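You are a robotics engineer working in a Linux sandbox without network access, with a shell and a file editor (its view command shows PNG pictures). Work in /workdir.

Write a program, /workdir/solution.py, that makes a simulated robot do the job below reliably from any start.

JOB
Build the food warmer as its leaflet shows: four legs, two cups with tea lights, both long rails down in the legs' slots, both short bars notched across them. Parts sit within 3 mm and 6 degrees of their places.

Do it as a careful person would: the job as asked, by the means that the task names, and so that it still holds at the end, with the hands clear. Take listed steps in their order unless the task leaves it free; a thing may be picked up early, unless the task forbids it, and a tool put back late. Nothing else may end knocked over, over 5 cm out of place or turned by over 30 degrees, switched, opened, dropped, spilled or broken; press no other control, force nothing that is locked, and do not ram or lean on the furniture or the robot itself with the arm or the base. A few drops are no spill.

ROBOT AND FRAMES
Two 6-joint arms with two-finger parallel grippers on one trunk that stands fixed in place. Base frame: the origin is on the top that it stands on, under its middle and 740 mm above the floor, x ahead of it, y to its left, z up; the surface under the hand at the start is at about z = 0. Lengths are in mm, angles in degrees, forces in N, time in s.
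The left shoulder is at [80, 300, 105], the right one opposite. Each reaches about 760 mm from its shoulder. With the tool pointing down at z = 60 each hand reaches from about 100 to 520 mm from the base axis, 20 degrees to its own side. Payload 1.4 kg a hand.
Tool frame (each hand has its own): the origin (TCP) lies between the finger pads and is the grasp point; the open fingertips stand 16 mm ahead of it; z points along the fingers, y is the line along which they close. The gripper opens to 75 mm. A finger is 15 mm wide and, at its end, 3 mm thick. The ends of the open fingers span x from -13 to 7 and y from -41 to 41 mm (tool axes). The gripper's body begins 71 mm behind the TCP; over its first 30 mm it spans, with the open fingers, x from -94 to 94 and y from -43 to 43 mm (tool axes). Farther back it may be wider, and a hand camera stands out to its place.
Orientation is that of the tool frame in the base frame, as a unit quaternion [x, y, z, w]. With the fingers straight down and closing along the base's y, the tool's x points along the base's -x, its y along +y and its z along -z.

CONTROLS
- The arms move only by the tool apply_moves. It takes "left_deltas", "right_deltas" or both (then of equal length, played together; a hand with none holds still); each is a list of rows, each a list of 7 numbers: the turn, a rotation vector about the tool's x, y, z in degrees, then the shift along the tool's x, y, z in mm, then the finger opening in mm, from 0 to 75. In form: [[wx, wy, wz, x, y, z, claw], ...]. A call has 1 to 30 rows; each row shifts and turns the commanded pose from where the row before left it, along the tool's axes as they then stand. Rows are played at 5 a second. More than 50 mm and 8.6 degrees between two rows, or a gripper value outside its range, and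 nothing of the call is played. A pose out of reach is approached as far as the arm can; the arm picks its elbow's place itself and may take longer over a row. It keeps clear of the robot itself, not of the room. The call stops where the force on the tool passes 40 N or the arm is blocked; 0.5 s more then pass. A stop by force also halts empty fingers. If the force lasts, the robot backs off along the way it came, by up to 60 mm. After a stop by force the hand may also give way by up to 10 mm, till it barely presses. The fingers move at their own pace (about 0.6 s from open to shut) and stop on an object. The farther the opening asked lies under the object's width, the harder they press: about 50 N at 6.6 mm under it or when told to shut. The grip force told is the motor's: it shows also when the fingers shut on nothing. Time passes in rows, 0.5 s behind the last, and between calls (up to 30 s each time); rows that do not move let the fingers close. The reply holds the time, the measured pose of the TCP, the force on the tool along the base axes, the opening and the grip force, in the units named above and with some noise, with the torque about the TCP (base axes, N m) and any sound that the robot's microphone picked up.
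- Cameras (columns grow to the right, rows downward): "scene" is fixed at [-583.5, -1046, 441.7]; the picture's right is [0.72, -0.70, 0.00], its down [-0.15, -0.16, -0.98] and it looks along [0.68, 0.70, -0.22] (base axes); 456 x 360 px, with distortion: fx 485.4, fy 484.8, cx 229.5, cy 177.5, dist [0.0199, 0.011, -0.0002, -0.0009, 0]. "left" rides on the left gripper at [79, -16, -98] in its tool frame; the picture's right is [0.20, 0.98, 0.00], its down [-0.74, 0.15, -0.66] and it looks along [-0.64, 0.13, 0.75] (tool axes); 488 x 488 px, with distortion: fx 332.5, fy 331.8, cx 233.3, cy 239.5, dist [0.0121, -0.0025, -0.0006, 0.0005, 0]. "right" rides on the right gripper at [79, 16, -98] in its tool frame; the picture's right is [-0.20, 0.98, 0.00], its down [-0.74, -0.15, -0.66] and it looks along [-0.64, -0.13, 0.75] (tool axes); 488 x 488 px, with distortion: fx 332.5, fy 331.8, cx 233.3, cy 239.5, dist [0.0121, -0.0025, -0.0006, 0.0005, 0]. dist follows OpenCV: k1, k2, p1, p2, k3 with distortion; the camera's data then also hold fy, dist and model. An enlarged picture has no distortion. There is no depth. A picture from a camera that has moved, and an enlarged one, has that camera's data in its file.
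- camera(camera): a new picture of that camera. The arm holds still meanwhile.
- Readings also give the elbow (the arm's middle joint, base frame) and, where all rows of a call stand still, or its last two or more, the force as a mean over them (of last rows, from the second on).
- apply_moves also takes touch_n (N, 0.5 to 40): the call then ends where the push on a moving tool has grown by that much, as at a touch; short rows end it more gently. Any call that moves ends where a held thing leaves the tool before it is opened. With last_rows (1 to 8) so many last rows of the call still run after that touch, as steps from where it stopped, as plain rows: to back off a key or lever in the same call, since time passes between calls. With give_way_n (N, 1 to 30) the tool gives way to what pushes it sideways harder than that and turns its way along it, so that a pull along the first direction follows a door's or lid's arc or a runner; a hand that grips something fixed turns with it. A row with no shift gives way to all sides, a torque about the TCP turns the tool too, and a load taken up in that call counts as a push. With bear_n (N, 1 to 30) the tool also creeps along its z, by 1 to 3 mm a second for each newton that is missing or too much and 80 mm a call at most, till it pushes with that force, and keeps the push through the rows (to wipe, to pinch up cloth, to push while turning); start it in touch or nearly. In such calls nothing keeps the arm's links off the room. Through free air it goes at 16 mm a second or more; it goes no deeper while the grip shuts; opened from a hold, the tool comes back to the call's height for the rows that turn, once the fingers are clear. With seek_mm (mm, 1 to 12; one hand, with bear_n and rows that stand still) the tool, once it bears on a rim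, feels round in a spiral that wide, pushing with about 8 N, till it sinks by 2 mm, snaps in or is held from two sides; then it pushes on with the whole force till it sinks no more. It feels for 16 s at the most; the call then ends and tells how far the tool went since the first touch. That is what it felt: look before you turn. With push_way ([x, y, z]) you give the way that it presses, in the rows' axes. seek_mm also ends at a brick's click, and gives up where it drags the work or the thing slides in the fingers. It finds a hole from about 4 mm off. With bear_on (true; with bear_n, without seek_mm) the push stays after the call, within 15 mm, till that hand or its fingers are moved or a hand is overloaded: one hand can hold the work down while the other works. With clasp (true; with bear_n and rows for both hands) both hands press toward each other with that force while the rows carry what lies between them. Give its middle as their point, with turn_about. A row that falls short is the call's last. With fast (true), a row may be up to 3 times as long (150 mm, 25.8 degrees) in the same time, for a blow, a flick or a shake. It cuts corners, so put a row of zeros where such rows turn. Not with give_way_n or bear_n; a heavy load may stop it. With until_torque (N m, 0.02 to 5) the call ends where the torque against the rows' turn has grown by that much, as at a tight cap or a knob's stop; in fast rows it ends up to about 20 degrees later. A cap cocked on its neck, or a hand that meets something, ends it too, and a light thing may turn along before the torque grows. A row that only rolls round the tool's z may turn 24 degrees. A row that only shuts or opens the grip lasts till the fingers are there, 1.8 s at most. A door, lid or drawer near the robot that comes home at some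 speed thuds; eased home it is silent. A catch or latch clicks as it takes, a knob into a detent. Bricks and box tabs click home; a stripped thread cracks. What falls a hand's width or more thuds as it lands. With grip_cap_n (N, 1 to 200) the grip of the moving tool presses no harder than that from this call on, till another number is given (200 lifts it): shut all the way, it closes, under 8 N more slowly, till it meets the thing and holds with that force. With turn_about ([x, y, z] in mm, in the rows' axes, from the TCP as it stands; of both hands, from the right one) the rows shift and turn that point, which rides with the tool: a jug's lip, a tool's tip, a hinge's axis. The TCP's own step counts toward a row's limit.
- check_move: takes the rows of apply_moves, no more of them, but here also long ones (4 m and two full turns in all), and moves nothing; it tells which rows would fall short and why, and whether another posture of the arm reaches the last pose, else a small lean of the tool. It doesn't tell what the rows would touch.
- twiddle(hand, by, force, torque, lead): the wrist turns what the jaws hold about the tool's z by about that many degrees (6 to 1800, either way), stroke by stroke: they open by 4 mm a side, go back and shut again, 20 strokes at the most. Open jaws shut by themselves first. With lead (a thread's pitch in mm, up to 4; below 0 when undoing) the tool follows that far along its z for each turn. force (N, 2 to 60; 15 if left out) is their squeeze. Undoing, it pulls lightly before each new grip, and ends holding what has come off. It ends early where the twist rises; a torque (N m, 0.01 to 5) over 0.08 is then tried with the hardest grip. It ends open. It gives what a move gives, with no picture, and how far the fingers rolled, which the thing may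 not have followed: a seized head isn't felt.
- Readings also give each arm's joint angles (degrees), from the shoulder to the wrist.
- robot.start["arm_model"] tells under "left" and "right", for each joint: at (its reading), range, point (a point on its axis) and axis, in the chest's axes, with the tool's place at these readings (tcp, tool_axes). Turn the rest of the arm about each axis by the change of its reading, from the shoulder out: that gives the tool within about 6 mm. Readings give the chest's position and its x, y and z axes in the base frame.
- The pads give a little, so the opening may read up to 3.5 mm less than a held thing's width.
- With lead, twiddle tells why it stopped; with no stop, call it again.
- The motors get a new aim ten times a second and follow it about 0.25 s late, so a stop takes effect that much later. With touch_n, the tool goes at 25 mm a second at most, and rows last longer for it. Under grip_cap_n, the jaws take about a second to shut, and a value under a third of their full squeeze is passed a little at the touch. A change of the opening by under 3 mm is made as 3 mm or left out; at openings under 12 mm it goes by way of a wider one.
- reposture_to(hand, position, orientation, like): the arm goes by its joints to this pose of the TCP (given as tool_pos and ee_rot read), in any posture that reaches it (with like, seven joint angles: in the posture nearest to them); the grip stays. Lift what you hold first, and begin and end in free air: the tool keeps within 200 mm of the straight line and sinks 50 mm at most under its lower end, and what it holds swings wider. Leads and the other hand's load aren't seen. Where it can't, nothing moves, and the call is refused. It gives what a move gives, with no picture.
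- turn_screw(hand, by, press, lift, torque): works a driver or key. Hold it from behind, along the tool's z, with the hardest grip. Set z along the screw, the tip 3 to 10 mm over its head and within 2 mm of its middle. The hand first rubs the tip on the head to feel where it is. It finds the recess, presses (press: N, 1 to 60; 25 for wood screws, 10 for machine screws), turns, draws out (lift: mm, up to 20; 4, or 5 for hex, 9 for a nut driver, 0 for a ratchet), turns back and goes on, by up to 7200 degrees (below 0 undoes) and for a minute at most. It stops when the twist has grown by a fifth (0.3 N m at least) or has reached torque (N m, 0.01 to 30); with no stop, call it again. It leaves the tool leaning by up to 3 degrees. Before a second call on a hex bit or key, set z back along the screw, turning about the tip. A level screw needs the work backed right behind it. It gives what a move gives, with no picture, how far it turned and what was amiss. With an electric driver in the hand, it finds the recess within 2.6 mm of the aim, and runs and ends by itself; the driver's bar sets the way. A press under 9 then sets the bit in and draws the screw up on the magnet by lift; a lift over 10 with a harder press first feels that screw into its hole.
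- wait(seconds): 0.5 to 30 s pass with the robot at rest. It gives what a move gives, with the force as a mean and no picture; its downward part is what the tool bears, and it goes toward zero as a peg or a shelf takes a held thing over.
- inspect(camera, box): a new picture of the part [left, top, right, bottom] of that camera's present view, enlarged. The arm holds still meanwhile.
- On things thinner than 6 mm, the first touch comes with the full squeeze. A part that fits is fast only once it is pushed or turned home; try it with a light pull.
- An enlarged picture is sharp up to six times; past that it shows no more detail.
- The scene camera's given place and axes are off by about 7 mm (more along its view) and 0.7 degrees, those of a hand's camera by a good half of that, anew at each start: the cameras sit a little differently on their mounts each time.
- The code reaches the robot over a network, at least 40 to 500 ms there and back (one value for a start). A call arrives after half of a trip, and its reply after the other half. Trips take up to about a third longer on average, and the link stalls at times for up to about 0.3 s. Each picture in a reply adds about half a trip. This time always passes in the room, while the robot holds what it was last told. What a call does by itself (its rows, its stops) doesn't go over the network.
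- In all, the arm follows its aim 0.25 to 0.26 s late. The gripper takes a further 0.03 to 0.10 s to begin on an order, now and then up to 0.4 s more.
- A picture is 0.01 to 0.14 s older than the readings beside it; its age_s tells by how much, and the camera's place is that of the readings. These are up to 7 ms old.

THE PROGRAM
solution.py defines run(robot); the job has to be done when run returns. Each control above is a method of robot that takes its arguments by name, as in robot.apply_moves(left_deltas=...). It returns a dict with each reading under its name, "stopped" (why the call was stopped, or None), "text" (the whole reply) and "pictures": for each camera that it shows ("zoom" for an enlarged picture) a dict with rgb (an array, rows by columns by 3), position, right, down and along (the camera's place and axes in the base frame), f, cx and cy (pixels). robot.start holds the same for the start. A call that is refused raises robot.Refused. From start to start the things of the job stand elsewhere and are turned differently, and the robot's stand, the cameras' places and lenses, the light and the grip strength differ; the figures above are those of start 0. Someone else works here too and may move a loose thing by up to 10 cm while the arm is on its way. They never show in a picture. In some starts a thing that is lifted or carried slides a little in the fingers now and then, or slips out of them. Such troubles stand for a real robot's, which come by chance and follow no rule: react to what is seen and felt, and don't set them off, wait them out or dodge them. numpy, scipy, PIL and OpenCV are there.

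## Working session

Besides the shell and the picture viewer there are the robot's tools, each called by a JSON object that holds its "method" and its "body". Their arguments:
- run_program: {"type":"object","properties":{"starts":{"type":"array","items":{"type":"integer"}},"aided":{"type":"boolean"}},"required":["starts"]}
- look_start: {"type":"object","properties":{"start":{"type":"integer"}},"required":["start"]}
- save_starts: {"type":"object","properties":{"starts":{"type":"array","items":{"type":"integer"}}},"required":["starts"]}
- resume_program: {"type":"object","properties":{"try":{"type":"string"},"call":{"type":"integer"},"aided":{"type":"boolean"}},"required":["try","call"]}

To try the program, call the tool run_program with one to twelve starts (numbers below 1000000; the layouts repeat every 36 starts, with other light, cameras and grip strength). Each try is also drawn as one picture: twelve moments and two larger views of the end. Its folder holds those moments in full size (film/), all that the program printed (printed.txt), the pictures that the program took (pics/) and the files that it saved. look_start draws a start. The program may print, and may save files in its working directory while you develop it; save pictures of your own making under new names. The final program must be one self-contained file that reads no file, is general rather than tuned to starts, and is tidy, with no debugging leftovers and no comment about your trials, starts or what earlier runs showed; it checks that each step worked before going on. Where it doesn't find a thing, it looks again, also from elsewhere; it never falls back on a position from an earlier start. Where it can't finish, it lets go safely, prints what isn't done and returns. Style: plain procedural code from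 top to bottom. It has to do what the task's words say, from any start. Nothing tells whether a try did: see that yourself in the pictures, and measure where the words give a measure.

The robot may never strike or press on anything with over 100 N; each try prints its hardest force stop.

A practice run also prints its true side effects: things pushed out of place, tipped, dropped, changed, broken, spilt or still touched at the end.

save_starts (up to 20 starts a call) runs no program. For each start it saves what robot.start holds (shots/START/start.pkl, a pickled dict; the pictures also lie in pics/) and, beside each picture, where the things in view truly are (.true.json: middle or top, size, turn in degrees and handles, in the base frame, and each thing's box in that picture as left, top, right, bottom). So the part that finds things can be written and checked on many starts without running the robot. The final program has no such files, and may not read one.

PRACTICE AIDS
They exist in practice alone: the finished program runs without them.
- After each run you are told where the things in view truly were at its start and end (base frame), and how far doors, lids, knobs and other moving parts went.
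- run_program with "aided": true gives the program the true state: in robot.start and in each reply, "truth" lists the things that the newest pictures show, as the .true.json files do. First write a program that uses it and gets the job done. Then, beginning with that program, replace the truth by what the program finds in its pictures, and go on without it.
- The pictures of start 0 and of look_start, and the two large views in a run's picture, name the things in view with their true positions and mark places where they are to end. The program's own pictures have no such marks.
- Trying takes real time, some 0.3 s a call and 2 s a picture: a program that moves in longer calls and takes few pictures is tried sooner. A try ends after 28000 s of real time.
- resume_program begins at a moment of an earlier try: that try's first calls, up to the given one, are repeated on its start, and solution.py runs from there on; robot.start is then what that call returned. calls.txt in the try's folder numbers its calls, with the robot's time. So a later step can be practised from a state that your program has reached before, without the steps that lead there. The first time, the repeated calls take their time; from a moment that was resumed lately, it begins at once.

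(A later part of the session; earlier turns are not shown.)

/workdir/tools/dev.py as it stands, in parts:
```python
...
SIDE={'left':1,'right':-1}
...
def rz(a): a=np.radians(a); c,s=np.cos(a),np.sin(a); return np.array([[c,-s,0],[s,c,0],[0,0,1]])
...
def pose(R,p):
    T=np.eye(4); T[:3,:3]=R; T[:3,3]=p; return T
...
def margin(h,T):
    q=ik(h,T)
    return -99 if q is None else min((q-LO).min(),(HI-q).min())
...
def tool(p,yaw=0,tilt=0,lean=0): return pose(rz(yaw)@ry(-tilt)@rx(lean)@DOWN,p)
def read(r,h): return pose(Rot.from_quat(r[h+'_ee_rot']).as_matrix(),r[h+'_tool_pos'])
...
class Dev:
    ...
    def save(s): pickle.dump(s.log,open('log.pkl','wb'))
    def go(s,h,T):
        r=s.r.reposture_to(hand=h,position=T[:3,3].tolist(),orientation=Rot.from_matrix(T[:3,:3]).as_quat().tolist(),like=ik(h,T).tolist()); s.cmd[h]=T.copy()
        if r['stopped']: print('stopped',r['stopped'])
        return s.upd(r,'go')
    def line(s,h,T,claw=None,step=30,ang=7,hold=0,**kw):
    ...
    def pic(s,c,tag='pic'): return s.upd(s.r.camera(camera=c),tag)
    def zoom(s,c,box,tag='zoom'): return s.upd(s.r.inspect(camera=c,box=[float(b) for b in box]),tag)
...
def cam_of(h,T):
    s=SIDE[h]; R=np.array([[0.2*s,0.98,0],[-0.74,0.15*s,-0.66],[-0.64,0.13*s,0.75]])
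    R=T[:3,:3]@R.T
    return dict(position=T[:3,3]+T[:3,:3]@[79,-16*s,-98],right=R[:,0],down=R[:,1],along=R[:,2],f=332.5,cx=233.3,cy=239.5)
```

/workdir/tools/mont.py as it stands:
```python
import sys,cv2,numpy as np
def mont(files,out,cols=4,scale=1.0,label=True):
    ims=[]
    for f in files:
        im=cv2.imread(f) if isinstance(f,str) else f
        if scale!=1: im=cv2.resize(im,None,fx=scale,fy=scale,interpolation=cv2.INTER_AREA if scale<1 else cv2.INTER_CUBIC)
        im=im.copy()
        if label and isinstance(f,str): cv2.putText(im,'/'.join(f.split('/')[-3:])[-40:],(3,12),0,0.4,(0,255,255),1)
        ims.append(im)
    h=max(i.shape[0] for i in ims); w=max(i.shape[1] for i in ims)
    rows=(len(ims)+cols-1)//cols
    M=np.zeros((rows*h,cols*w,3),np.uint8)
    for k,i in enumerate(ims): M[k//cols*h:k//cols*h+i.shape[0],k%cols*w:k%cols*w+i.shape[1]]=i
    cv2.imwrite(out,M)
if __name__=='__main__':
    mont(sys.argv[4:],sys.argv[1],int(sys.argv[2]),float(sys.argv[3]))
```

{"method": "run_program", "body": {"starts": [0], "aided": true}}

```text
start 0: the program ran to its end; ended at 72 s after 73 calls; force stops 0; side effects: none; picture: runs/007_start0/film.png
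truly, at the start (base frame, mm): cast iron warmer base middle [347.0, 20.0, 18.0], turned -80.0 degrees; slotted brass leg middle [424.0, 292.0, 52.0], turned -104.0 degrees; slotted brass leg middle [486.0, 277.0, 52.0], turned -14.0 degrees; slotted brass leg middle [409.0, 230.0, 52.0], turned -14.0 degrees; slotted brass leg middle [471.0, 215.0, 52.0], turned -104.0 degrees; long steel rail middle [233.0, -299.0, 12.0], turned -96.0 degrees; short copper bar middle [139.0, -109.0, 12.0], turned -102.0 degrees; red candle cup middle [305.0, 284.0, 10.0], turned 53.0 degrees; tea light middle [156.0, 156.0, 12.0], turned 61.0 degrees; long steel rail middle [520.0, 27.0, 12.0], turned -79.0 degrees; short copper bar middle [350.0, -273.0, 20.0], turned -91.0 degrees; red candle cup middle [207.0, -82.0, 10.0], turned 89.0 degrees; tea light middle [317.0, 365.0, 12.0], turned 96.0 degrees; bar rack middle [370.0, -273.0, 9.0], turned -91.0 degrees; leg rack middle [447.0, 254.0, 14.0], turned -104.0 degrees; warmer leaflet middle [583.0, -315.0, 133.0], turned -90.0 degrees
truly, at the end (base frame, mm): cast iron warmer base middle [347.0, 20.0, 18.0], turned -80.0 degrees; slotted brass leg middle [424.0, 292.0, 52.0], turned -104.0 degrees; slotted brass leg middle [486.0, 277.0, 52.0], turned -14.0 degrees; slotted brass leg middle [409.0, 230.0, 52.0], turned -14.0 degrees; slotted brass leg middle [471.0, 215.0, 52.0], turned -104.0 degrees; long steel rail middle [233.0, -299.0, 12.0], turned -96.0 degrees; short copper bar middle [139.0, -109.0, 12.0], turned -102.0 degrees; red candle cup middle [305.0, 284.0, 10.0], turned 53.0 degrees; tea light middle [156.0, 156.0, 12.0], turned 61.0 degrees; long steel rail middle [520.0, 27.0, 12.0], turned -79.0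 degrees; short copper bar middle [350.0, -273.0, 20.0], turned -91.0 degrees; red candle cup middle [207.0, -82.0, 10.0], turned 89.0 degrees; tea light middle [317.0, 365.0, 12.0], turned 96.0 degrees; bar rack middle [370.0, -273.0, 9.0], turned -91.0 degrees; leg rack middle [447.0, 254.0, 14.0], turned -104.0 degrees; white nozzle middle [311.0, -486.0, 28.0], turned -90.0 degrees
base [310.79  24.37 162.48] 5.652905266227734
   err [-1.59  0.23  2.72] [-1.48 -0.01 -0.72]
base [331.03  33.3  144.05] 3.7402939045483805
   err [0.37 0.8  4.35] [-0.39 -1.41  0.43]
base [341.55  40.05 144.05] 3.072448875240525
   err [4.25 0.25 4.65] [-0.48 -1.6   0.95]
socket [301.4  100.61 109.11] 13.398626834088233
   err [-6.5  -2.41 -3.81] [ 0.21  2.4  -1.36]
socket [260.5  118.06  96.76] 37.98664472070105
   err [ 2.3   5.14 -1.26] [1.62 0.7  1.64]
ring [367.4   55.61  99.11] 6.047305871064623
   err [-3.2  -6.51  4.29] [-1.43 -0.57 -1.36]
ring [311.31  85.2   67.4 ] 51.319450253259134
   err [ 0.19  3.9  -5.1 ] [1.56 1.4  1.46]
cup [331.4  284.61  94.11] 18.74988713701552
   err [-2.3  -1.81 -1.11] [-1.13 -1.05 -1.02]
cup [263.58 287.91  76.68] 38.1386733766726
   err [-2.58  1.29  3.42] [ 1.08  0.83 -0.31]
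light [342.9  370.19  94.11] 17.86735850020854
   err [-2.1  -5.69 -1.01] [-0.8  -1.26  0.23]
light [274.78 361.67  62.4 ] 37.14365563143872
   err [-0.78  1.03 -0.3 ] [0.32 1.46 0.66]
leg [402.74 233.3  178.83] 5.80159118702295
   err [-1.44  4.5   1.77] [-1.07 -0.97 -0.26]
leg [374.05 299.97 148.07] 32.21921408166024
   err [-2.55  2.63 -2.17] [0.63 1.92 0.55]
legs [387.08 263.57 167.93] 16.18060998865495
   err [-1.38  1.83  0.97] [-1.21 -1.08 -0.74]
legs [350.46 204.98 119.24] 33.204207916645046
   err [-2.06  1.02 -4.34] [ 0.05  2.32 -0.8 ]
rail [ 230.16 -298.35  149.64] 5.597858574466841
   err [8.04 3.85 1.76] [ 0.46 -0.92 -0.34]
bar [ 305.3  -268.83  108.78] 29.590581665608013
   err [-1.4   0.93  7.12] [ 0.46 -0.29  0.87]
rail [400.55  -4.27  89.63] 53.63874021247973
   err [-7.95 -5.63 -2.63] [-0.39  1.41  0.36]
rail [468.4  -21.34  60.44] 57.57036148094093
   err [-8.9  -7.76  0.96] [-0.93  0.76 -1.05]
rail [479.4  -77.34  60.44] 60.73802873954643
   err [-0.9  -2.86 -8.24] [-1.22  1.59 -1.35]
bar [ 304.86 -328.65   82.24] 40.310427909839504
   err [ 7.74 -2.45  3.26] [-0.61 -0.98 -1.16]
```

```bash
cd /workdir; python - <<'E'
import sys,pickle; sys.path.insert(0,'tools')
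from mont import *
L=pickle.load(open('runs/007_start0/log.pkl','rb'))
ims=[];zs=[]
for i,e in enumerate(L):
    if e['pic']:
        for k,p in e['pic'].items():
            im=p['rgb'][:,:,::-1].copy(); cv2.putText(im,f"{i} {e['tag']}",(3,14),0,0.5,(0,255,255),1)
            (zs if k=='zoom' else ims).append(im)
print(len(ims),len(zs))
mont(zs[:12],'pics/z1.png',4); mont(zs[12:]+ims[-5:]+ims[:2],'pics/z2.png',4); mont(ims[2:-5],'pics/z3.png',5,0.7)
E
```

```text
26 17
```

View /workdir/pics/z1.png

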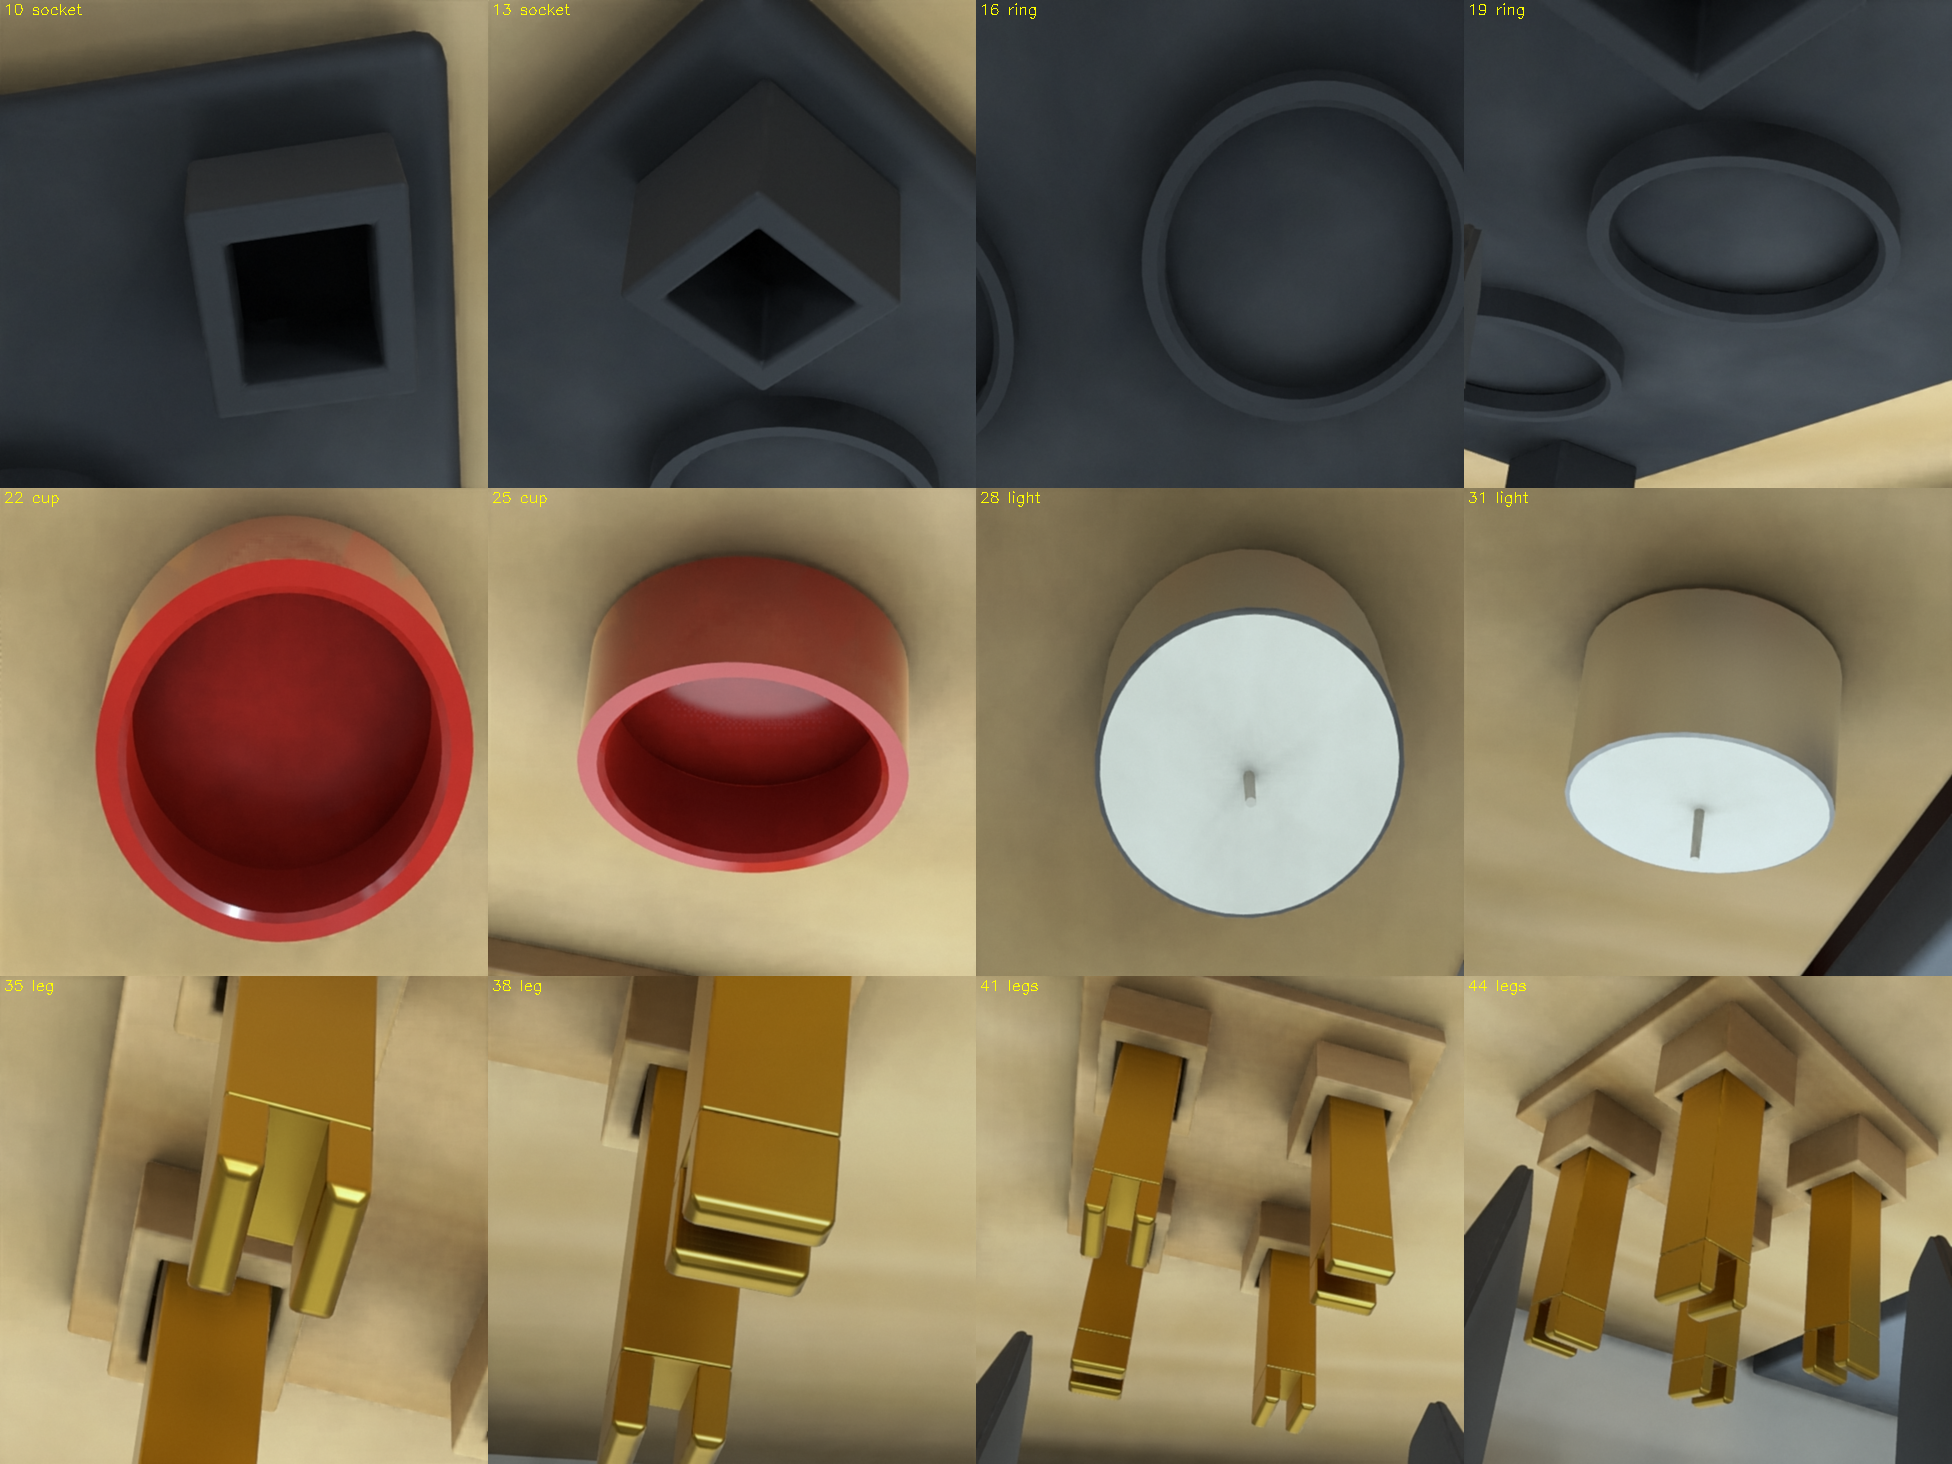

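View /workdir/pics/z2.png

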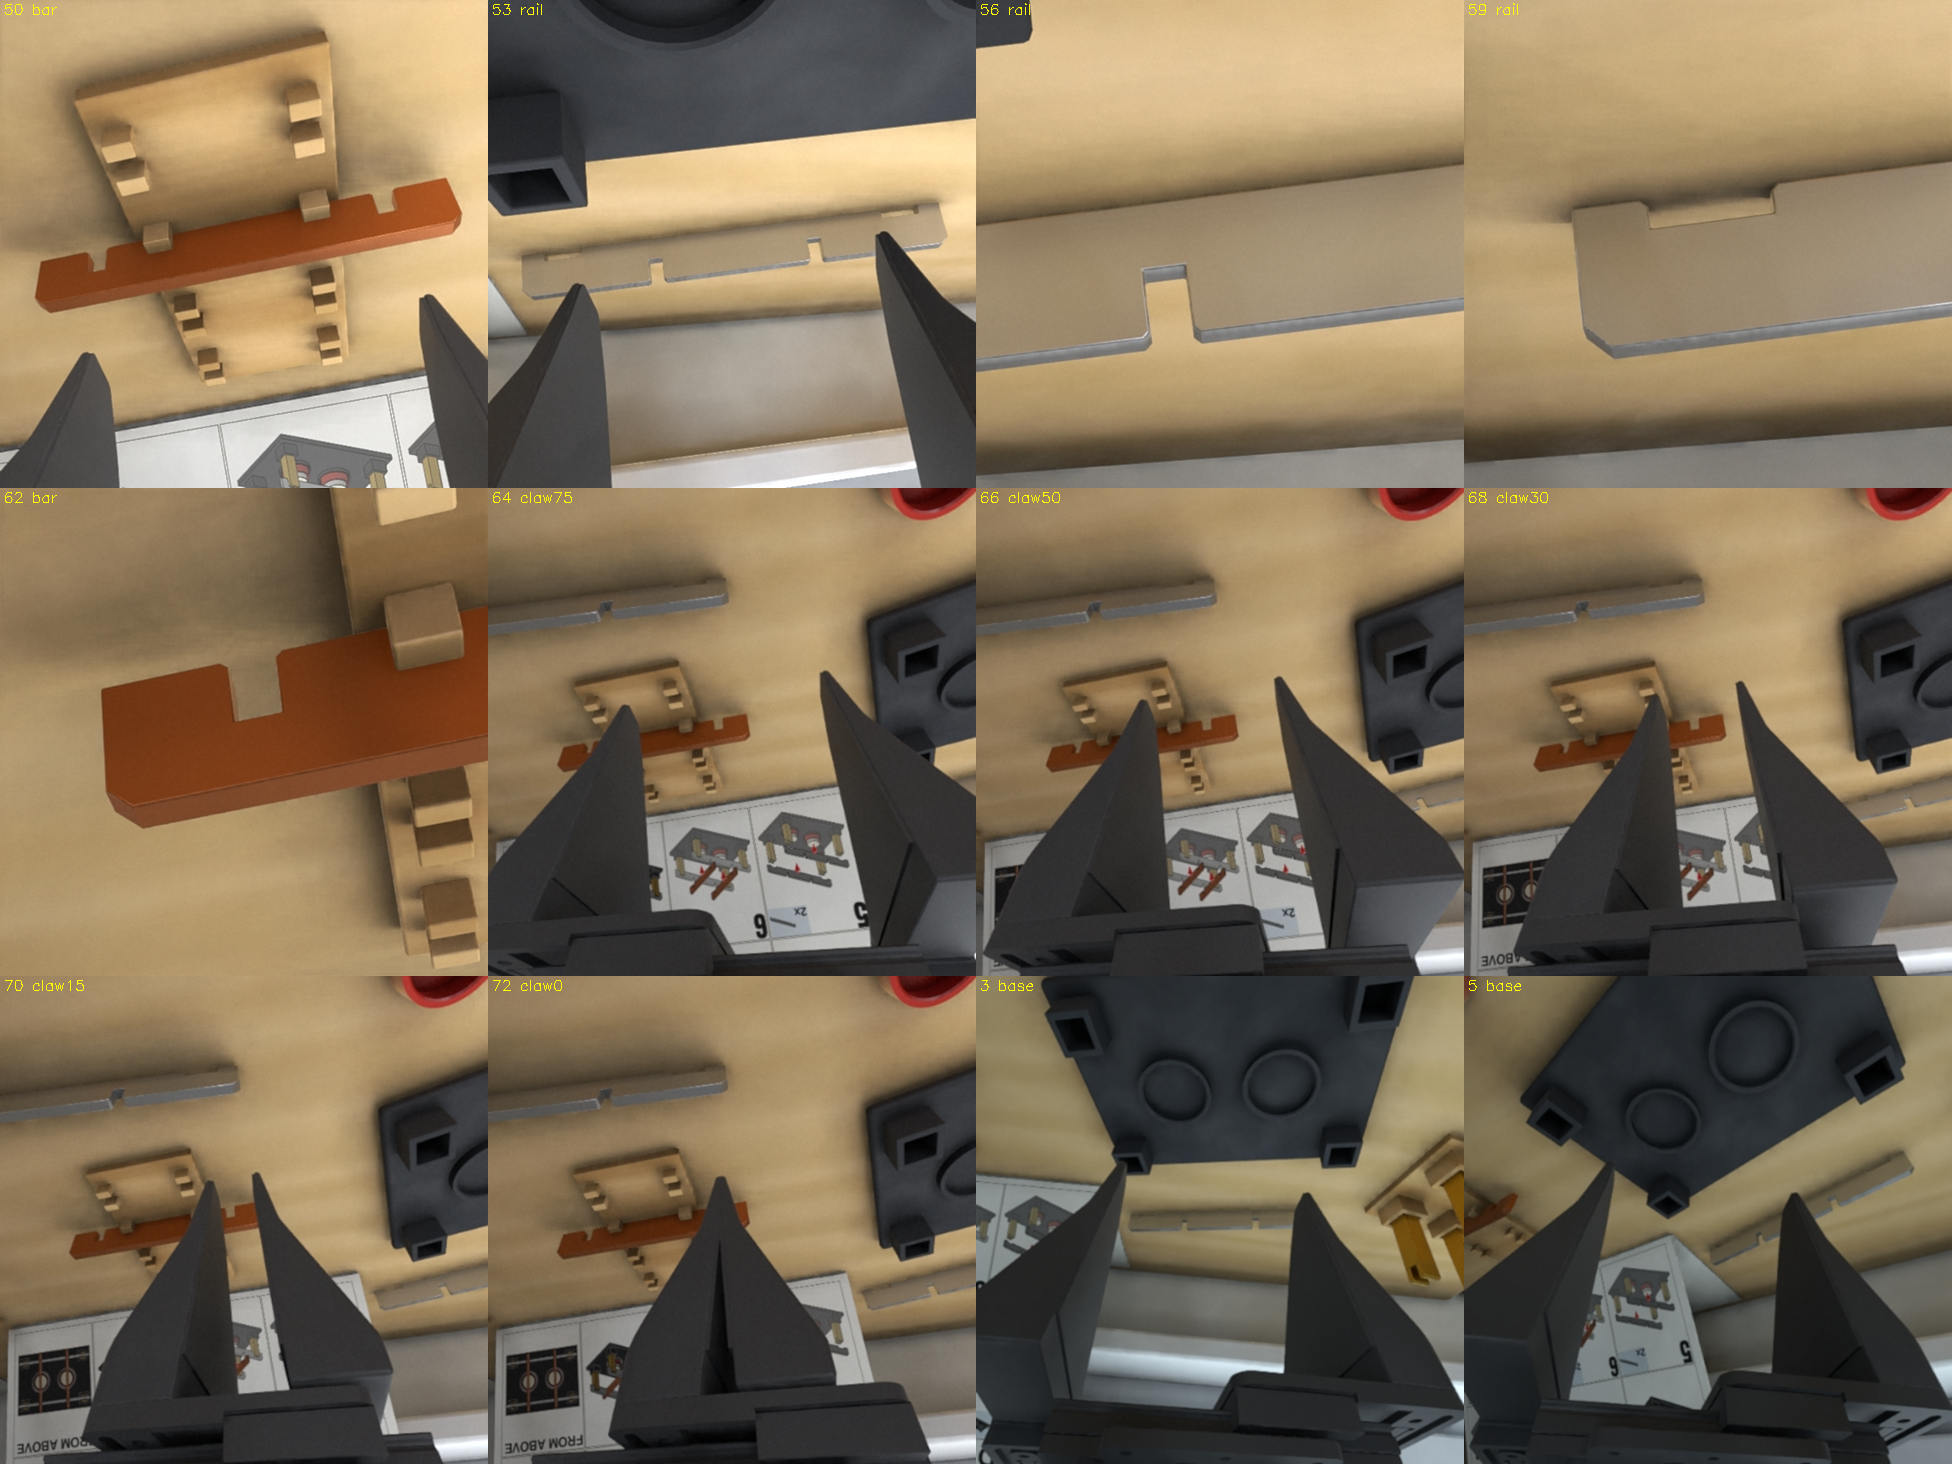

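```bash
cd /workdir; cat > tools/eng.py <<'E'
import numpy as np, cv2
from scipy.spatial.transform import Rotation as Rot
from dev import pose,rx,ry,rz
inv=np.linalg.inv
RNG=np.random.default_rng(0)
def at(T,P): return np.asarray(P,float)@T[:3,:3].T+T[:3,3]
def twist(d): return pose(Rot.from_rotvec(np.radians(d[3:])).as_matrix(),d[:3])
def untwist(T): return np.r_[T[:3,3],np.degrees(Rot.from_matrix(T[:3,:3]).as_rotvec())]
def skew(p): return np.array([[0,-p[2],p[1]],[p[2],0,-p[0]],[-p[1],p[0],0]])
def adj(T):
    R=T[:3,:3]; A=np.zeros((6,6)); A[:3,:3]=A[3:,3:]=R; A[:3,3:]=skew(T[:3,3])@R*np.pi/180; return A
def unit(v): return v/np.maximum(np.linalg.norm(v,axis=-1,keepdims=True),1e-9)
def box(lo,hi): return np.c_[np.r_[np.eye(3),-np.eye(3)],np.r_[hi,-np.array(lo,float)]]
def drum(r,z0,z1,c=(0,0),n=16):
    a=np.arange(n)*2*np.pi/n; N=np.c_[np.cos(a),np.sin(a),0*a]
    return np.r_[np.c_[N,r*np.cos(np.pi/n)+N[:,:2]@c],[[0,0,1,z1],[0,0,-1,-z0]]]
def hidden(P,eye,solids,grow=-0.15):
    out=np.zeros(len(P),bool); D=P-eye
    for S in solids:
        num=S[:,3]+grow-S[:,:3]@eye; den=D@S[:,:3].T
        den[np.abs(den)<1e-9]=1e-9
        t=num/den
        out|=np.maximum(np.where(den<0,t,-1).max(1),0)<np.minimum(np.where(den>0,t,2).min(1),1)
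    return out
def seg(a,b,r=0,out=(0,0,0)): return [np.r_[a,b,r,out]]
def loop(pts,close=True):
    pts=np.array(pts,float); n=len(pts)
    return [e for i in range(n if close else n-1) for e in seg(pts[i],pts[(i+1)%n])]
def circle(r,z,c=(0,0),n=48):
    a=np.arange(n)*2*np.pi/n; r=r/np.cos(np.pi/n)
    return loop(np.c_[c[0]+r*np.cos(a),c[1]+r*np.sin(a),z+0*a])
def rect(hx,hy,z,c=(0,0)): return loop([(c[0]+sx*hx,c[1]+sy*hy,z) for sx,sy in((1,1),(-1,1),(-1,-1),(1,-1))])
def make_view(pic):
    rgb=pic['rgb']
    if 'dist' in pic:
        K=np.array([[pic['f'],0,pic['cx']],[0,pic['fy'],pic['cy']],[0,0,1]]); K2=K.copy(); K2[1,1]=pic['f']
        rgb=cv2.remap(rgb,*cv2.initUndistortRectifyMap(K,np.array(pic['dist']),None,K2,rgb.shape[1::-1],cv2.CV_32FC1),cv2.INTER_CUBIC,borderMode=cv2.BORDER_REPLICATE)
    u,_,vt=np.linalg.svd(np.c_[pic['right'],pic['down'],pic['along']])
    F=cv2.GaussianBlur(np.log(rgb.astype(np.float32)+12),(0,0),0.8)
    return dict(rgb=rgb,F=F,f=pic['f'],c=np.array([pic['cx'],pic['cy']]),T=pose(u@vt,pic['position']))
def pix(v,C): return C[...,:2]/np.maximum(C[...,2:],1)*v['f']+v['c']
def samples(v,edges,solids,X,step=5,blockers=(),idx=None,border=4):
    """X: object in camera frame. returns points, tangents, (edge index, fraction)"""
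    E=np.asarray(edges); eye=inv(X)[:3,3]
    if idx is None:
        L=np.linalg.norm(pix(v,at(X,E[:,:3]))-pix(v,at(X,E[:,3:6])),axis=1)
        n=np.clip(np.floor(L/step+(np.arange(len(E))*0.618)%1),0,150).astype(int)
        k=np.repeat(np.arange(len(E)),n); s=(np.arange(n.sum())-np.repeat(np.cumsum(n)-n,n)+0.5)/n[k]
    else: k,s=idx
    e=E[k]; P=e[:,:3]+(e[:,3:6]-e[:,:3])*s[:,None]; D=unit(e[:,3:6]-e[:,:3])
    N=unit(np.cross(D,P-eye)); side=(N*e[:,7:10]).sum(1); N*=np.where(side<0,-1,1)[:,None]
    P=P+N*e[:,6:7]
    if idx is not None: return P,D,idx
    C=at(X,P); U=pix(v,C); h,w=v['F'].shape[:2]
    ok=(C[:,2]>20)&(U[:,0]>border)&(U[:,0]<w-1-border)&(U[:,1]>border)&(U[:,1]<h-1-border)
    ok&=(e[:,6]<=0)|(np.abs(side)>0.7)|(np.abs(e[:,7:10]).sum(1)==0)
    ok[ok]=~hidden(P[ok],eye,solids)
    for S,Y,g in blockers:
        ok[ok]=~hidden(at(inv(Y),C[ok]),inv(Y)[:3,3],S,g)
    return P[ok],D[ok],(k[ok],s[ok])
def image_geometry(v,P,D,X):
    C=at(X,P); U=pix(v,C); t=unit(pix(v,at(X,P+0.1*D))-U); n=np.c_[-t[:,1],t[:,0]]
    g=np.c_[n,-(n*C[:,:2]).sum(1)/C[:,2]]*(v['f']/C[:,2:]); g=g@X[:3,:3]
    return U,t,n,np.c_[g,np.cross(P,g)*np.pi/180]
def profile(v,U,t,n,reach):
    o=np.arange(-reach-1,reach+1.01,0.5); G=0
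    for a in (-1.5,0,1.5):
        Q=(U[:,None]+a*t[:,None]+o[None,:,None]*n[:,None]).astype(np.float32)
        G=G+cv2.remap(v['F'],Q[...,0],Q[...,1],cv2.INTER_CUBIC,borderMode=cv2.BORDER_REPLICATE)/3
    G=G[:,2:]-G[:,:-2]; m=G.mean(2,keepdims=True)
    G=np.sqrt(m[...,0]**2+3*((G-m)**2).sum(2))
    a,b,c=G[:,:-2],G[:,1:-1],G[:,2:]
    peak=(b>a)&(b>=c)
    off=o[2:-2]+0.25*(a-c)/np.minimum(a-2*b+c,-1e-9)*peak
    return off,peak*b**2/(b**2+0.03**2)*np.minimum(b/0.15+0.4,1)
def match(off,w,pred,sig):
    r=off-pred[:,None]; p=w*np.exp(-0.5*(r/sig)**2); s=p.sum(1)
    return (p*off).sum(1)/(s+1e-9),s/(s+0.25),p.max(1)
def oriented(v,spread):
    key=('M',spread)
    if key not in v:
        if 'O' not in v:
            gx=cv2.Sobel(v['F'],cv2.CV_32F,1,0)/8; gy=cv2.Sobel(v['F'],cv2.CV_32F,0,1)/8
            def mix(a,b):
                ma,mb=a.mean(2),b.mean(2); return ma*mb+3*((a*b).sum(2)-3*ma*mb)
            xx,yy,xy=[cv2.GaussianBlur(mix(a,b),(0,0),1.0) for a,b in((gx,gx),(gy,gy),(gx,gy))]
            m=np.hypot(xx-yy,2*xy); ang=np.arctan2(2*xy,xx-yy)
            s=m/(m+0.025**2)*np.clip(m/(cv2.dilate(m,np.ones((5,5)))+1e-9)*1.3,0,1)
            v['O']=[(s*np.maximum(np.cos(ang-k*np.pi/6),0)**4).astype(np.float32) for k in range(12)]
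        ker=cv2.getStructuringElement(cv2.MORPH_ELLIPSE,(2*spread+1,)*2)
        v[key]=np.pad(np.array([cv2.GaussianBlur(cv2.dilate(o,ker),(0,0),0.5+spread*0.5) for o in v['O']]),((0,0),(1,1),(1,1)),constant_values=0.15)
    return v[key]
def search(v,edges,solids,X,cov,blockers=(),n=3000,keep=4):
    P,D,_=samples(v,edges,solids,X,6,blockers,border=-10)
    if len(P)<8: return [X]
    sel=RNG.permutation(len(P))[:160]; P,D=P[sel],D[sel]
    U,t,nn,J=image_geometry(v,P,D,X); ori=np.round(np.arctan2(nn[:,1],nn[:,0])*12/np.pi).astype(int)%12
    w,V=np.linalg.eigh(cov); S=V*np.sqrt(np.maximum(w,0)); h,wd=v['F'].shape[:2]
    def proj(A):
        d=A@S.T; R=Rot.from_rotvec(np.radians(d[:,3:])).as_matrix()
        return pix(v,(P@(X[:3,:3]@R).transpose(0,2,1))+at(X,d[:,:3])[:,None])
    def score(A,spread):
        Q=np.rint(proj(A)).astype(int)+1
        return oriented(v,spread)[ori,np.clip(Q[...,1],0,h+1),np.clip(Q[...,0],0,wd+1)].mean(1)-0.004*(A**2).sum(1)
    G=(proj(np.eye(6)*0.01)-U).reshape(6,-1)/0.01; H=G@G.T/len(P)
    A=RNG.normal(size=(n,6))*1.2; A[0]=0
    amp=np.sqrt(np.trace(H))
    for spread in [s for s in (12,6,3,1) if s<max(amp*0.6,2)]:
        L=np.linalg.cholesky(inv(H/(0.6*spread)**2+4*np.eye(6)))
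        sc=score(A,spread); o=np.argsort(-sc)[:30]; A,sc=A[o],sc[o]
        for it in range(5):
            B=A[:,None]+RNG.normal(size=(len(A),24,6))@L.T*(1 if it<3 else 0.5); s2=score(B.reshape(-1,6),spread).reshape(len(A),-1)
            b=s2.argmax(1); i=np.arange(len(A)); up=s2[i,b]>sc; A[up]=B[i,b][up]; sc[up]=s2[i,b][up]
    out=[]
    for i in np.argsort(-sc):
        if all((A[i]-a)@H@(A[i]-a)>4 for a in out): out.append(A[i])
    return [X@twist(S@a) for a in out[:keep]]
def refine(vs,edges,solids,X,X0,cov,blockers=(),sigs=(3,1.5,1,0.7)):
    info=inv(cov+1e-6*np.eye(6))
    for sig in sigs:
        data=[]
        for v in vs:
            P,D,_=samples(v,edges,solids,X,4,blockers)
            if len(P)<3: continue
            U,t,n,J=image_geometry(v,P,D,X); data.append((J,*profile(v,U,t,n,int(3*sig+1))))
        if not data: return X,cov,0.
        J,off,w=[np.concatenate(a) for a in zip(*data)]; d=np.zeros(6); e=untwist(inv(X0)@X)
        for it in range(6):
            o,q,best=match(off,w,J@d,sig); W=q/(sig**2*4)
            H=J.T@(J*W[:,None])+info; d=np.linalg.solve(H,J.T@(W*o)-info@e)
        X=X@twist(d)
    return X,inv(H),best.mean()
def fit(vs,edges,solids,X0,cov,blockers=()):
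    c=[refine(vs,edges,solids,X,X0,cov,blockers) for X in search(vs[0],edges,solids,X0,cov,blockers)]
    return max(c,key=lambda r:r[2])
def draw(v,edges,solids,X,blockers=(),im=None,scale=1,col=(0,255,0),step=3):
    if im is None: im=cv2.resize(v['rgb'][:,:,::-1].copy(),None,fx=scale,fy=scale,interpolation=cv2.INTER_CUBIC)
    P,D,_=samples(v,edges,solids,X,step,blockers)
    for u in (pix(v,at(X,P))+0.5)*scale-0.5: cv2.circle(im,(int(u[0]*16),int(u[1]*16)),8,col,-1,cv2.LINE_AA,4)
    return im
E
cat > tools/geo1.py <<'E'
import sys,pickle; sys.path.insert(0,'/workdir/tools')
from eng import *; from dev import read; from mont import mont
from scipy.optimize import least_squares
np.set_printoptions(precision=2,suppress=True,linewidth=170)
def base_model(p):
    hx,hy,t,r,sx,sy,so,si,sz,cx,ro,ri,rz_=[p[k] for k in 'hx hy t r sx sy so si sz cx ro ri rz'.split()]
    E=[];S=[box((-hx+r*.3,-hy+r*.3,r*.3),(hx-r*.3,hy-r*.3,t-r*.3)),box((-hx+r,-hy+r,0),(hx-r,hy-r,t))]
    for s in(1,-1):
        for z,w in((r,-1),(t-r,1)):
            E+=seg((-hx+r,s*(hy-r),z),(hx-r,s*(hy-r),z),r,(0,s*.707,w*.707))+seg((s*(hx-r),-hy+r,z),(s*(hx-r),hy-r,z),r,(s*.707,0,w*.707))
        E+=circle(ro,rz_,(s*cx,0))+circle(ri,rz_,(s*cx,0))
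        for u in(1,-1):
            c=np.array([s*sx,u*sy]); E+=rect(so,so,sz,c)+rect(si,si,sz,c); S.append(box((*(c-so),t),(*(c+so),sz)))
            for a in(1,-1):
                for b in(1,-1): E+=seg((c[0]+a*so,c[1]+b*so,t+3),(c[0]+a*so,c[1]+b*so,sz))
    return np.array(E),S
FING=[box((-20,37,-200),(12,120,18)),box((-20,-120,-200),(12,-37,18)),box((-120,-120,-200),(40,120,-60))]
def cov_for(Tt,To,cam=(6,3),obj=(1,1,.5,.3,.3,.7)):
    A=adj(inv(To)@Tt); return A@np.diag([cam[0]**2]*3+[cam[1]**2]*3)@A.T+np.diag(np.square(obj))
def joint_fit(model,p,free,groups,iters=(1.5,1.5,1,1,0.7,0.7,0.7)):
    for sig in iters:
        E,S=model(p); n=len(free); rows=[];rhs=[];Ws=[]
        for gi,g in enumerate(groups):
            for v in g['vs']:
                X=g['X']; P,D,idx=samples(v,E,S,X,3,g['bl'])
                if len(P)<3: continue
                U,t,nn,J=image_geometry(v,P,D,X); off,w=profile(v,U,t,nn,6)
                o,q,_=match(off,w,np.zeros(len(P)),sig*g.get('k',1))
                Jp=np.zeros((len(P),n+6*len(groups))); Jp[:,n+6*gi:n+6*gi+6]=J
                for j,k in enumerate(free):
                    p2=dict(p); p2[k]+=0.01; P2,_,_=samples(v,model(p2)[0],S,X,idx=idx); Jp[:,j]=((pix(v,at(X,P2))-U)*nn).sum(1)/0.01
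                rows.append(Jp); rhs.append(o); Ws.append(q)
        J,o,W=map(np.concatenate,(rows,rhs,Ws)); H=J.T@(J*W[:,None])+np.eye(J.shape[1])*0.3; d=np.linalg.solve(H,J.T@(W*o))
        for j,k in enumerate(free): p[k]+=d[j]
        for gi,g in enumerate(groups): g['X']=g['X']@twist(d[n+6*gi:n+6*gi+6])
    print('rms',np.sqrt((W*(o-J@d)**2).sum()/W.sum()),'inl',W.mean(),{k:(round(p[k],2),round(float(np.sqrt(inv(H)[j,j])),2)) for j,k in enumerate(free)})
def groups_of(L,test):
    G=[]
    for i,e in enumerate(L):
        if e['pic'] and 'zoom' not in e['pic'] and test(e['tag']):
            h=list(e['pic'])[0]; vs=[make_view(e['pic'][h])]
            j=i+1
            while j<len(L) and L[j]['pic'] and 'zoom' in L[j]['pic']: vs.append(make_view(L[j]['pic']['zoom'])); j+=1
            Tt=read(e['read'],h); G.append(dict(i=i,h=h,vs=vs,Tt=Tt,bl=[(FING,inv(vs[0]['T'])@Tt,3)],e=e))
    return G
if __name__=='__main__':
    L=pickle.load(open('runs/007_start0/log.pkl','rb'))
    p=dict(hx=112,hy=80,t=10,r=2,sx=88,sy=56,so=15,si=10,sz=35,cx=35,ro=28,ri=25,rz=17)
    To=pose(rz(-80),[347,20,0]); G=groups_of(L,lambda t:t in('base','socket','ring')); ims=[]
    E,S=base_model(p)
    for g in G:
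        v=g['vs'][0]; X0=inv(v['T'])@To; g['X'],c,sc=fit([v],E,S,X0,cov_for(g['Tt'],To),g['bl']); print(g['i'],sc)
    for g in G: g['all']=g['vs']; g['vs']=g['vs'][:1]
    joint_fit(base_model,p,'t r sx sy so si sz cx ro ri rz'.split(),G,(4,4,3,3,2,2,1.5,1.5,1,1,.7))
    for g in G: g['vs']=g['all']
    joint_fit(base_model,p,'t r sx sy so si sz cx ro ri rz'.split(),G)
    E,S=base_model(p)
    for g in G:
        for v in g['vs']: ims.append(draw(v,E,S,g['X'],g['bl']))
        Tc=To@inv(g['X']); Tt=Tc@inv(g['vs'][0]['T'])@g['Tt']; print(g['i'],untwist(inv(g['Tt'])@Tt))
    mont(ims,'pics/m.png',4)
E
time python tools/geo1.py
```

```text
3 0.41035465347863187
5 0.4688412836538603
7 0.4070036363611658
9 0.5878081905840743
12 0.4622538490497892
15 0.4426943443278714
18 0.4566291061331362
rms 0.5379589487028831 inl 0.6134853664962686 {'t': (np.float64(10.64), 0.84), 'r': (np.float64(3.34), 0.79), 'sx': (np.float64(90.53), 0.1), 'sy': (np.float64(56.43), 0.09), 'so': (np.float64(13.77), 0.03), 'si': (np.float64(9.31), 0.03), 'sz': (np.float64(32.45), 0.44), 'cx': (np.float64(37.66), 0.05), 'ro': (np.float64(26.6), 0.05), 'ri': (np.float64(25.63), 0.05), 'rz': (np.float64(14.8), 0.46)}
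rms 0.5642027073480799 inl 0.5010095426602283 {'t': (np.float64(12.61), 0.59), 'r': (np.float64(5.57), 0.56), 'sx': (np.float64(90.23), 0.07), 'sy': (np.float64(56.09), 0.06), 'so': (np.float64(13.77), 0.02), 'si': (np.float64(9.33), 0.01), 'sz': (np.float64(33.46), 0.32), 'cx': (np.float64(37.59), 0.03), 'ro': (np.float64(26.52), 0.03), 'ri': (np.float64(25.57), 0.03), 'rz': (np.float64(15.94), 0.34)}
3 [  5.1  -10.21  -0.76  -0.01  -2.27  -2.07]
5 [  2.23 -10.34   0.29  -1.51  -2.12  -1.72]
7 [ 0.51 -6.5  -0.09 -2.42 -1.01 -1.9 ]
9 [ 4.35 -8.22  1.51  0.55 -2.12 -1.5 ]
12 [ 0.73 -4.61  7.09 -0.28 -4.06 -2.39]
15 [ 4.08 -9.59  1.2   0.   -2.46 -1.47]
18 [ 2.79 -6.17 -2.01 -1.33 -1.67 -2.05]
real	0m7.874s
user	0m9.276s
sys	0m0.531s
```

View /workdir/pics/m.png

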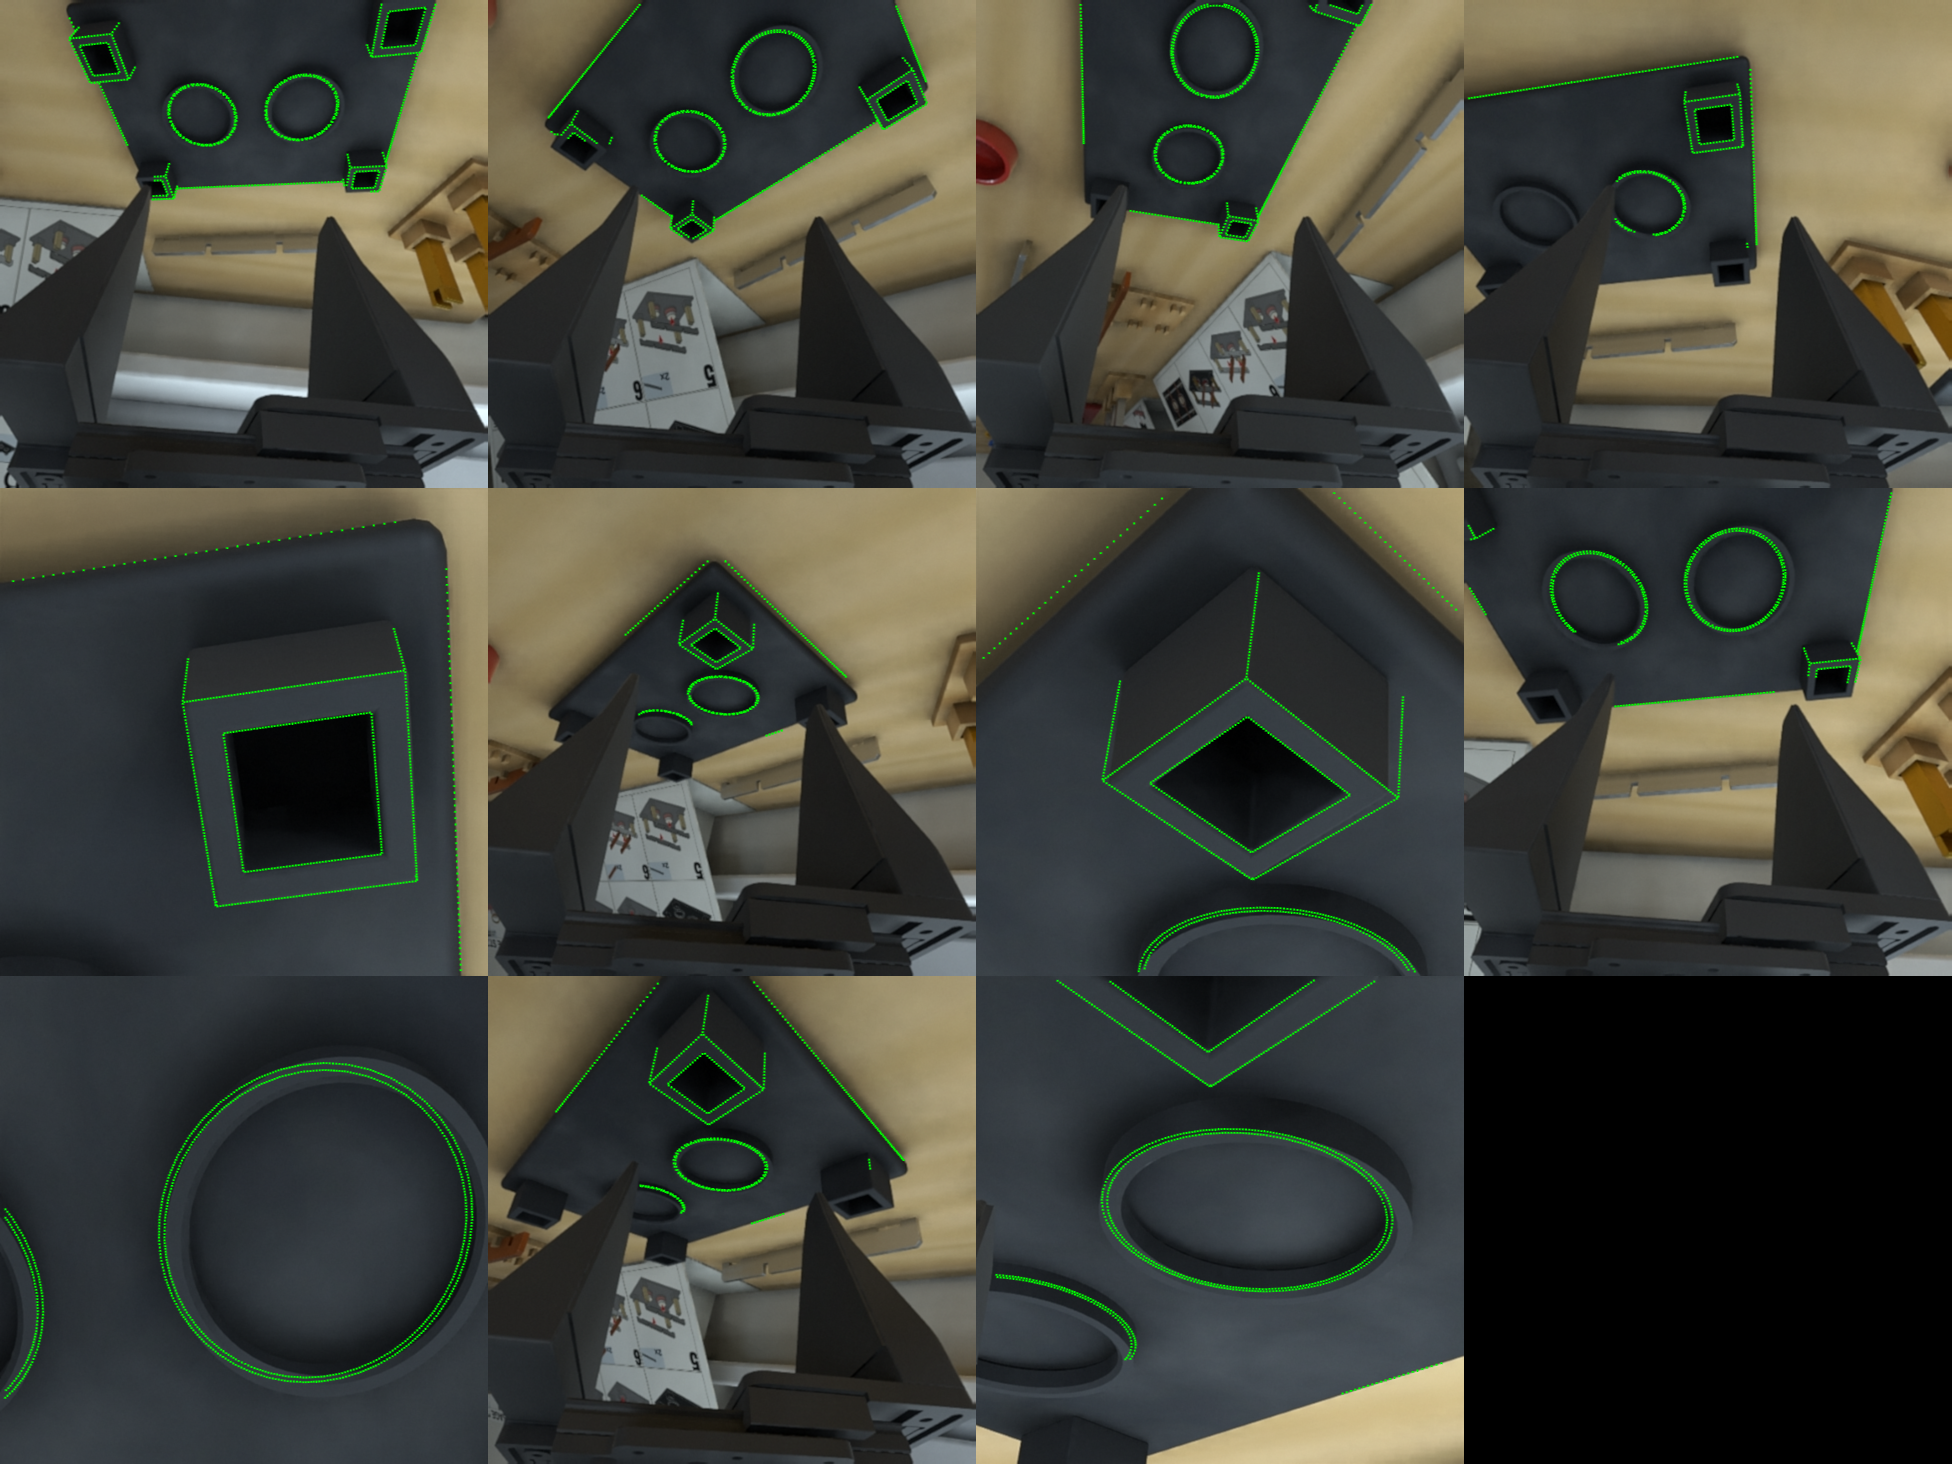

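```bash
cd /workdir; cat > solution.py <<'E'
import sys; sys.path.insert(0,'/workdir/tools')
from dev import *
def view(D,h,target,yaw,tilt,dist,off=(0,-90),boxes=(),tag='',lean=0):
    T=tool([0,0,0],yaw,tilt,lean); c=cam_of(h,T)
    d=c['along']+c['right']*off[0]/332+c['down']*off[1]/332; d/=np.linalg.norm(d)
    T[:3,3]=np.array(target)-d*dist-c['position']
    if margin(h,T)<4 or T[2,3]<65: return False
    D.line(h,T,hold=2); r=D.pic(h,tag)
    for b in boxes: D.zoom(h,b,tag)
    return True
def run(robot):
    D=Dev(robot); rng=np.random.default_rng(1)
    D.line('left',tool([350,250,170],0,15))
    D.line('right',tool([330,-292,170],0,15))
    for h in ('left','right'):
        s=SIDE[h]; n=0
        while n<16:
            n+=view(D,h,[347,20,10],-s*rng.uniform(-20,110),rng.uniform(-5,40),rng.uniform(200,300),(rng.uniform(-30,30),rng.uniform(-140,-80)),[(40,0,260,220),(220,0,440,220)] if n%2==0 else (),'base',rng.normal()*6)
        D.line(h,tool([330,20,150],-s*45,15))
        if h=='left':
            T=tool([330,20,110],-45,10); D.line(h,T,hold=2); D.pic(h,'fine')
            for ax in range(3):
                for sg in (1,-1,-1,1):
                    for k in range(5):
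                        T[ax,3]+=sg*2; D.line(h,T); 
                    D.pic(h,'fine')
        D.line(h,tool([300,250*s,170],0,15))
    D.save()
E
```

```text
(no output)
```

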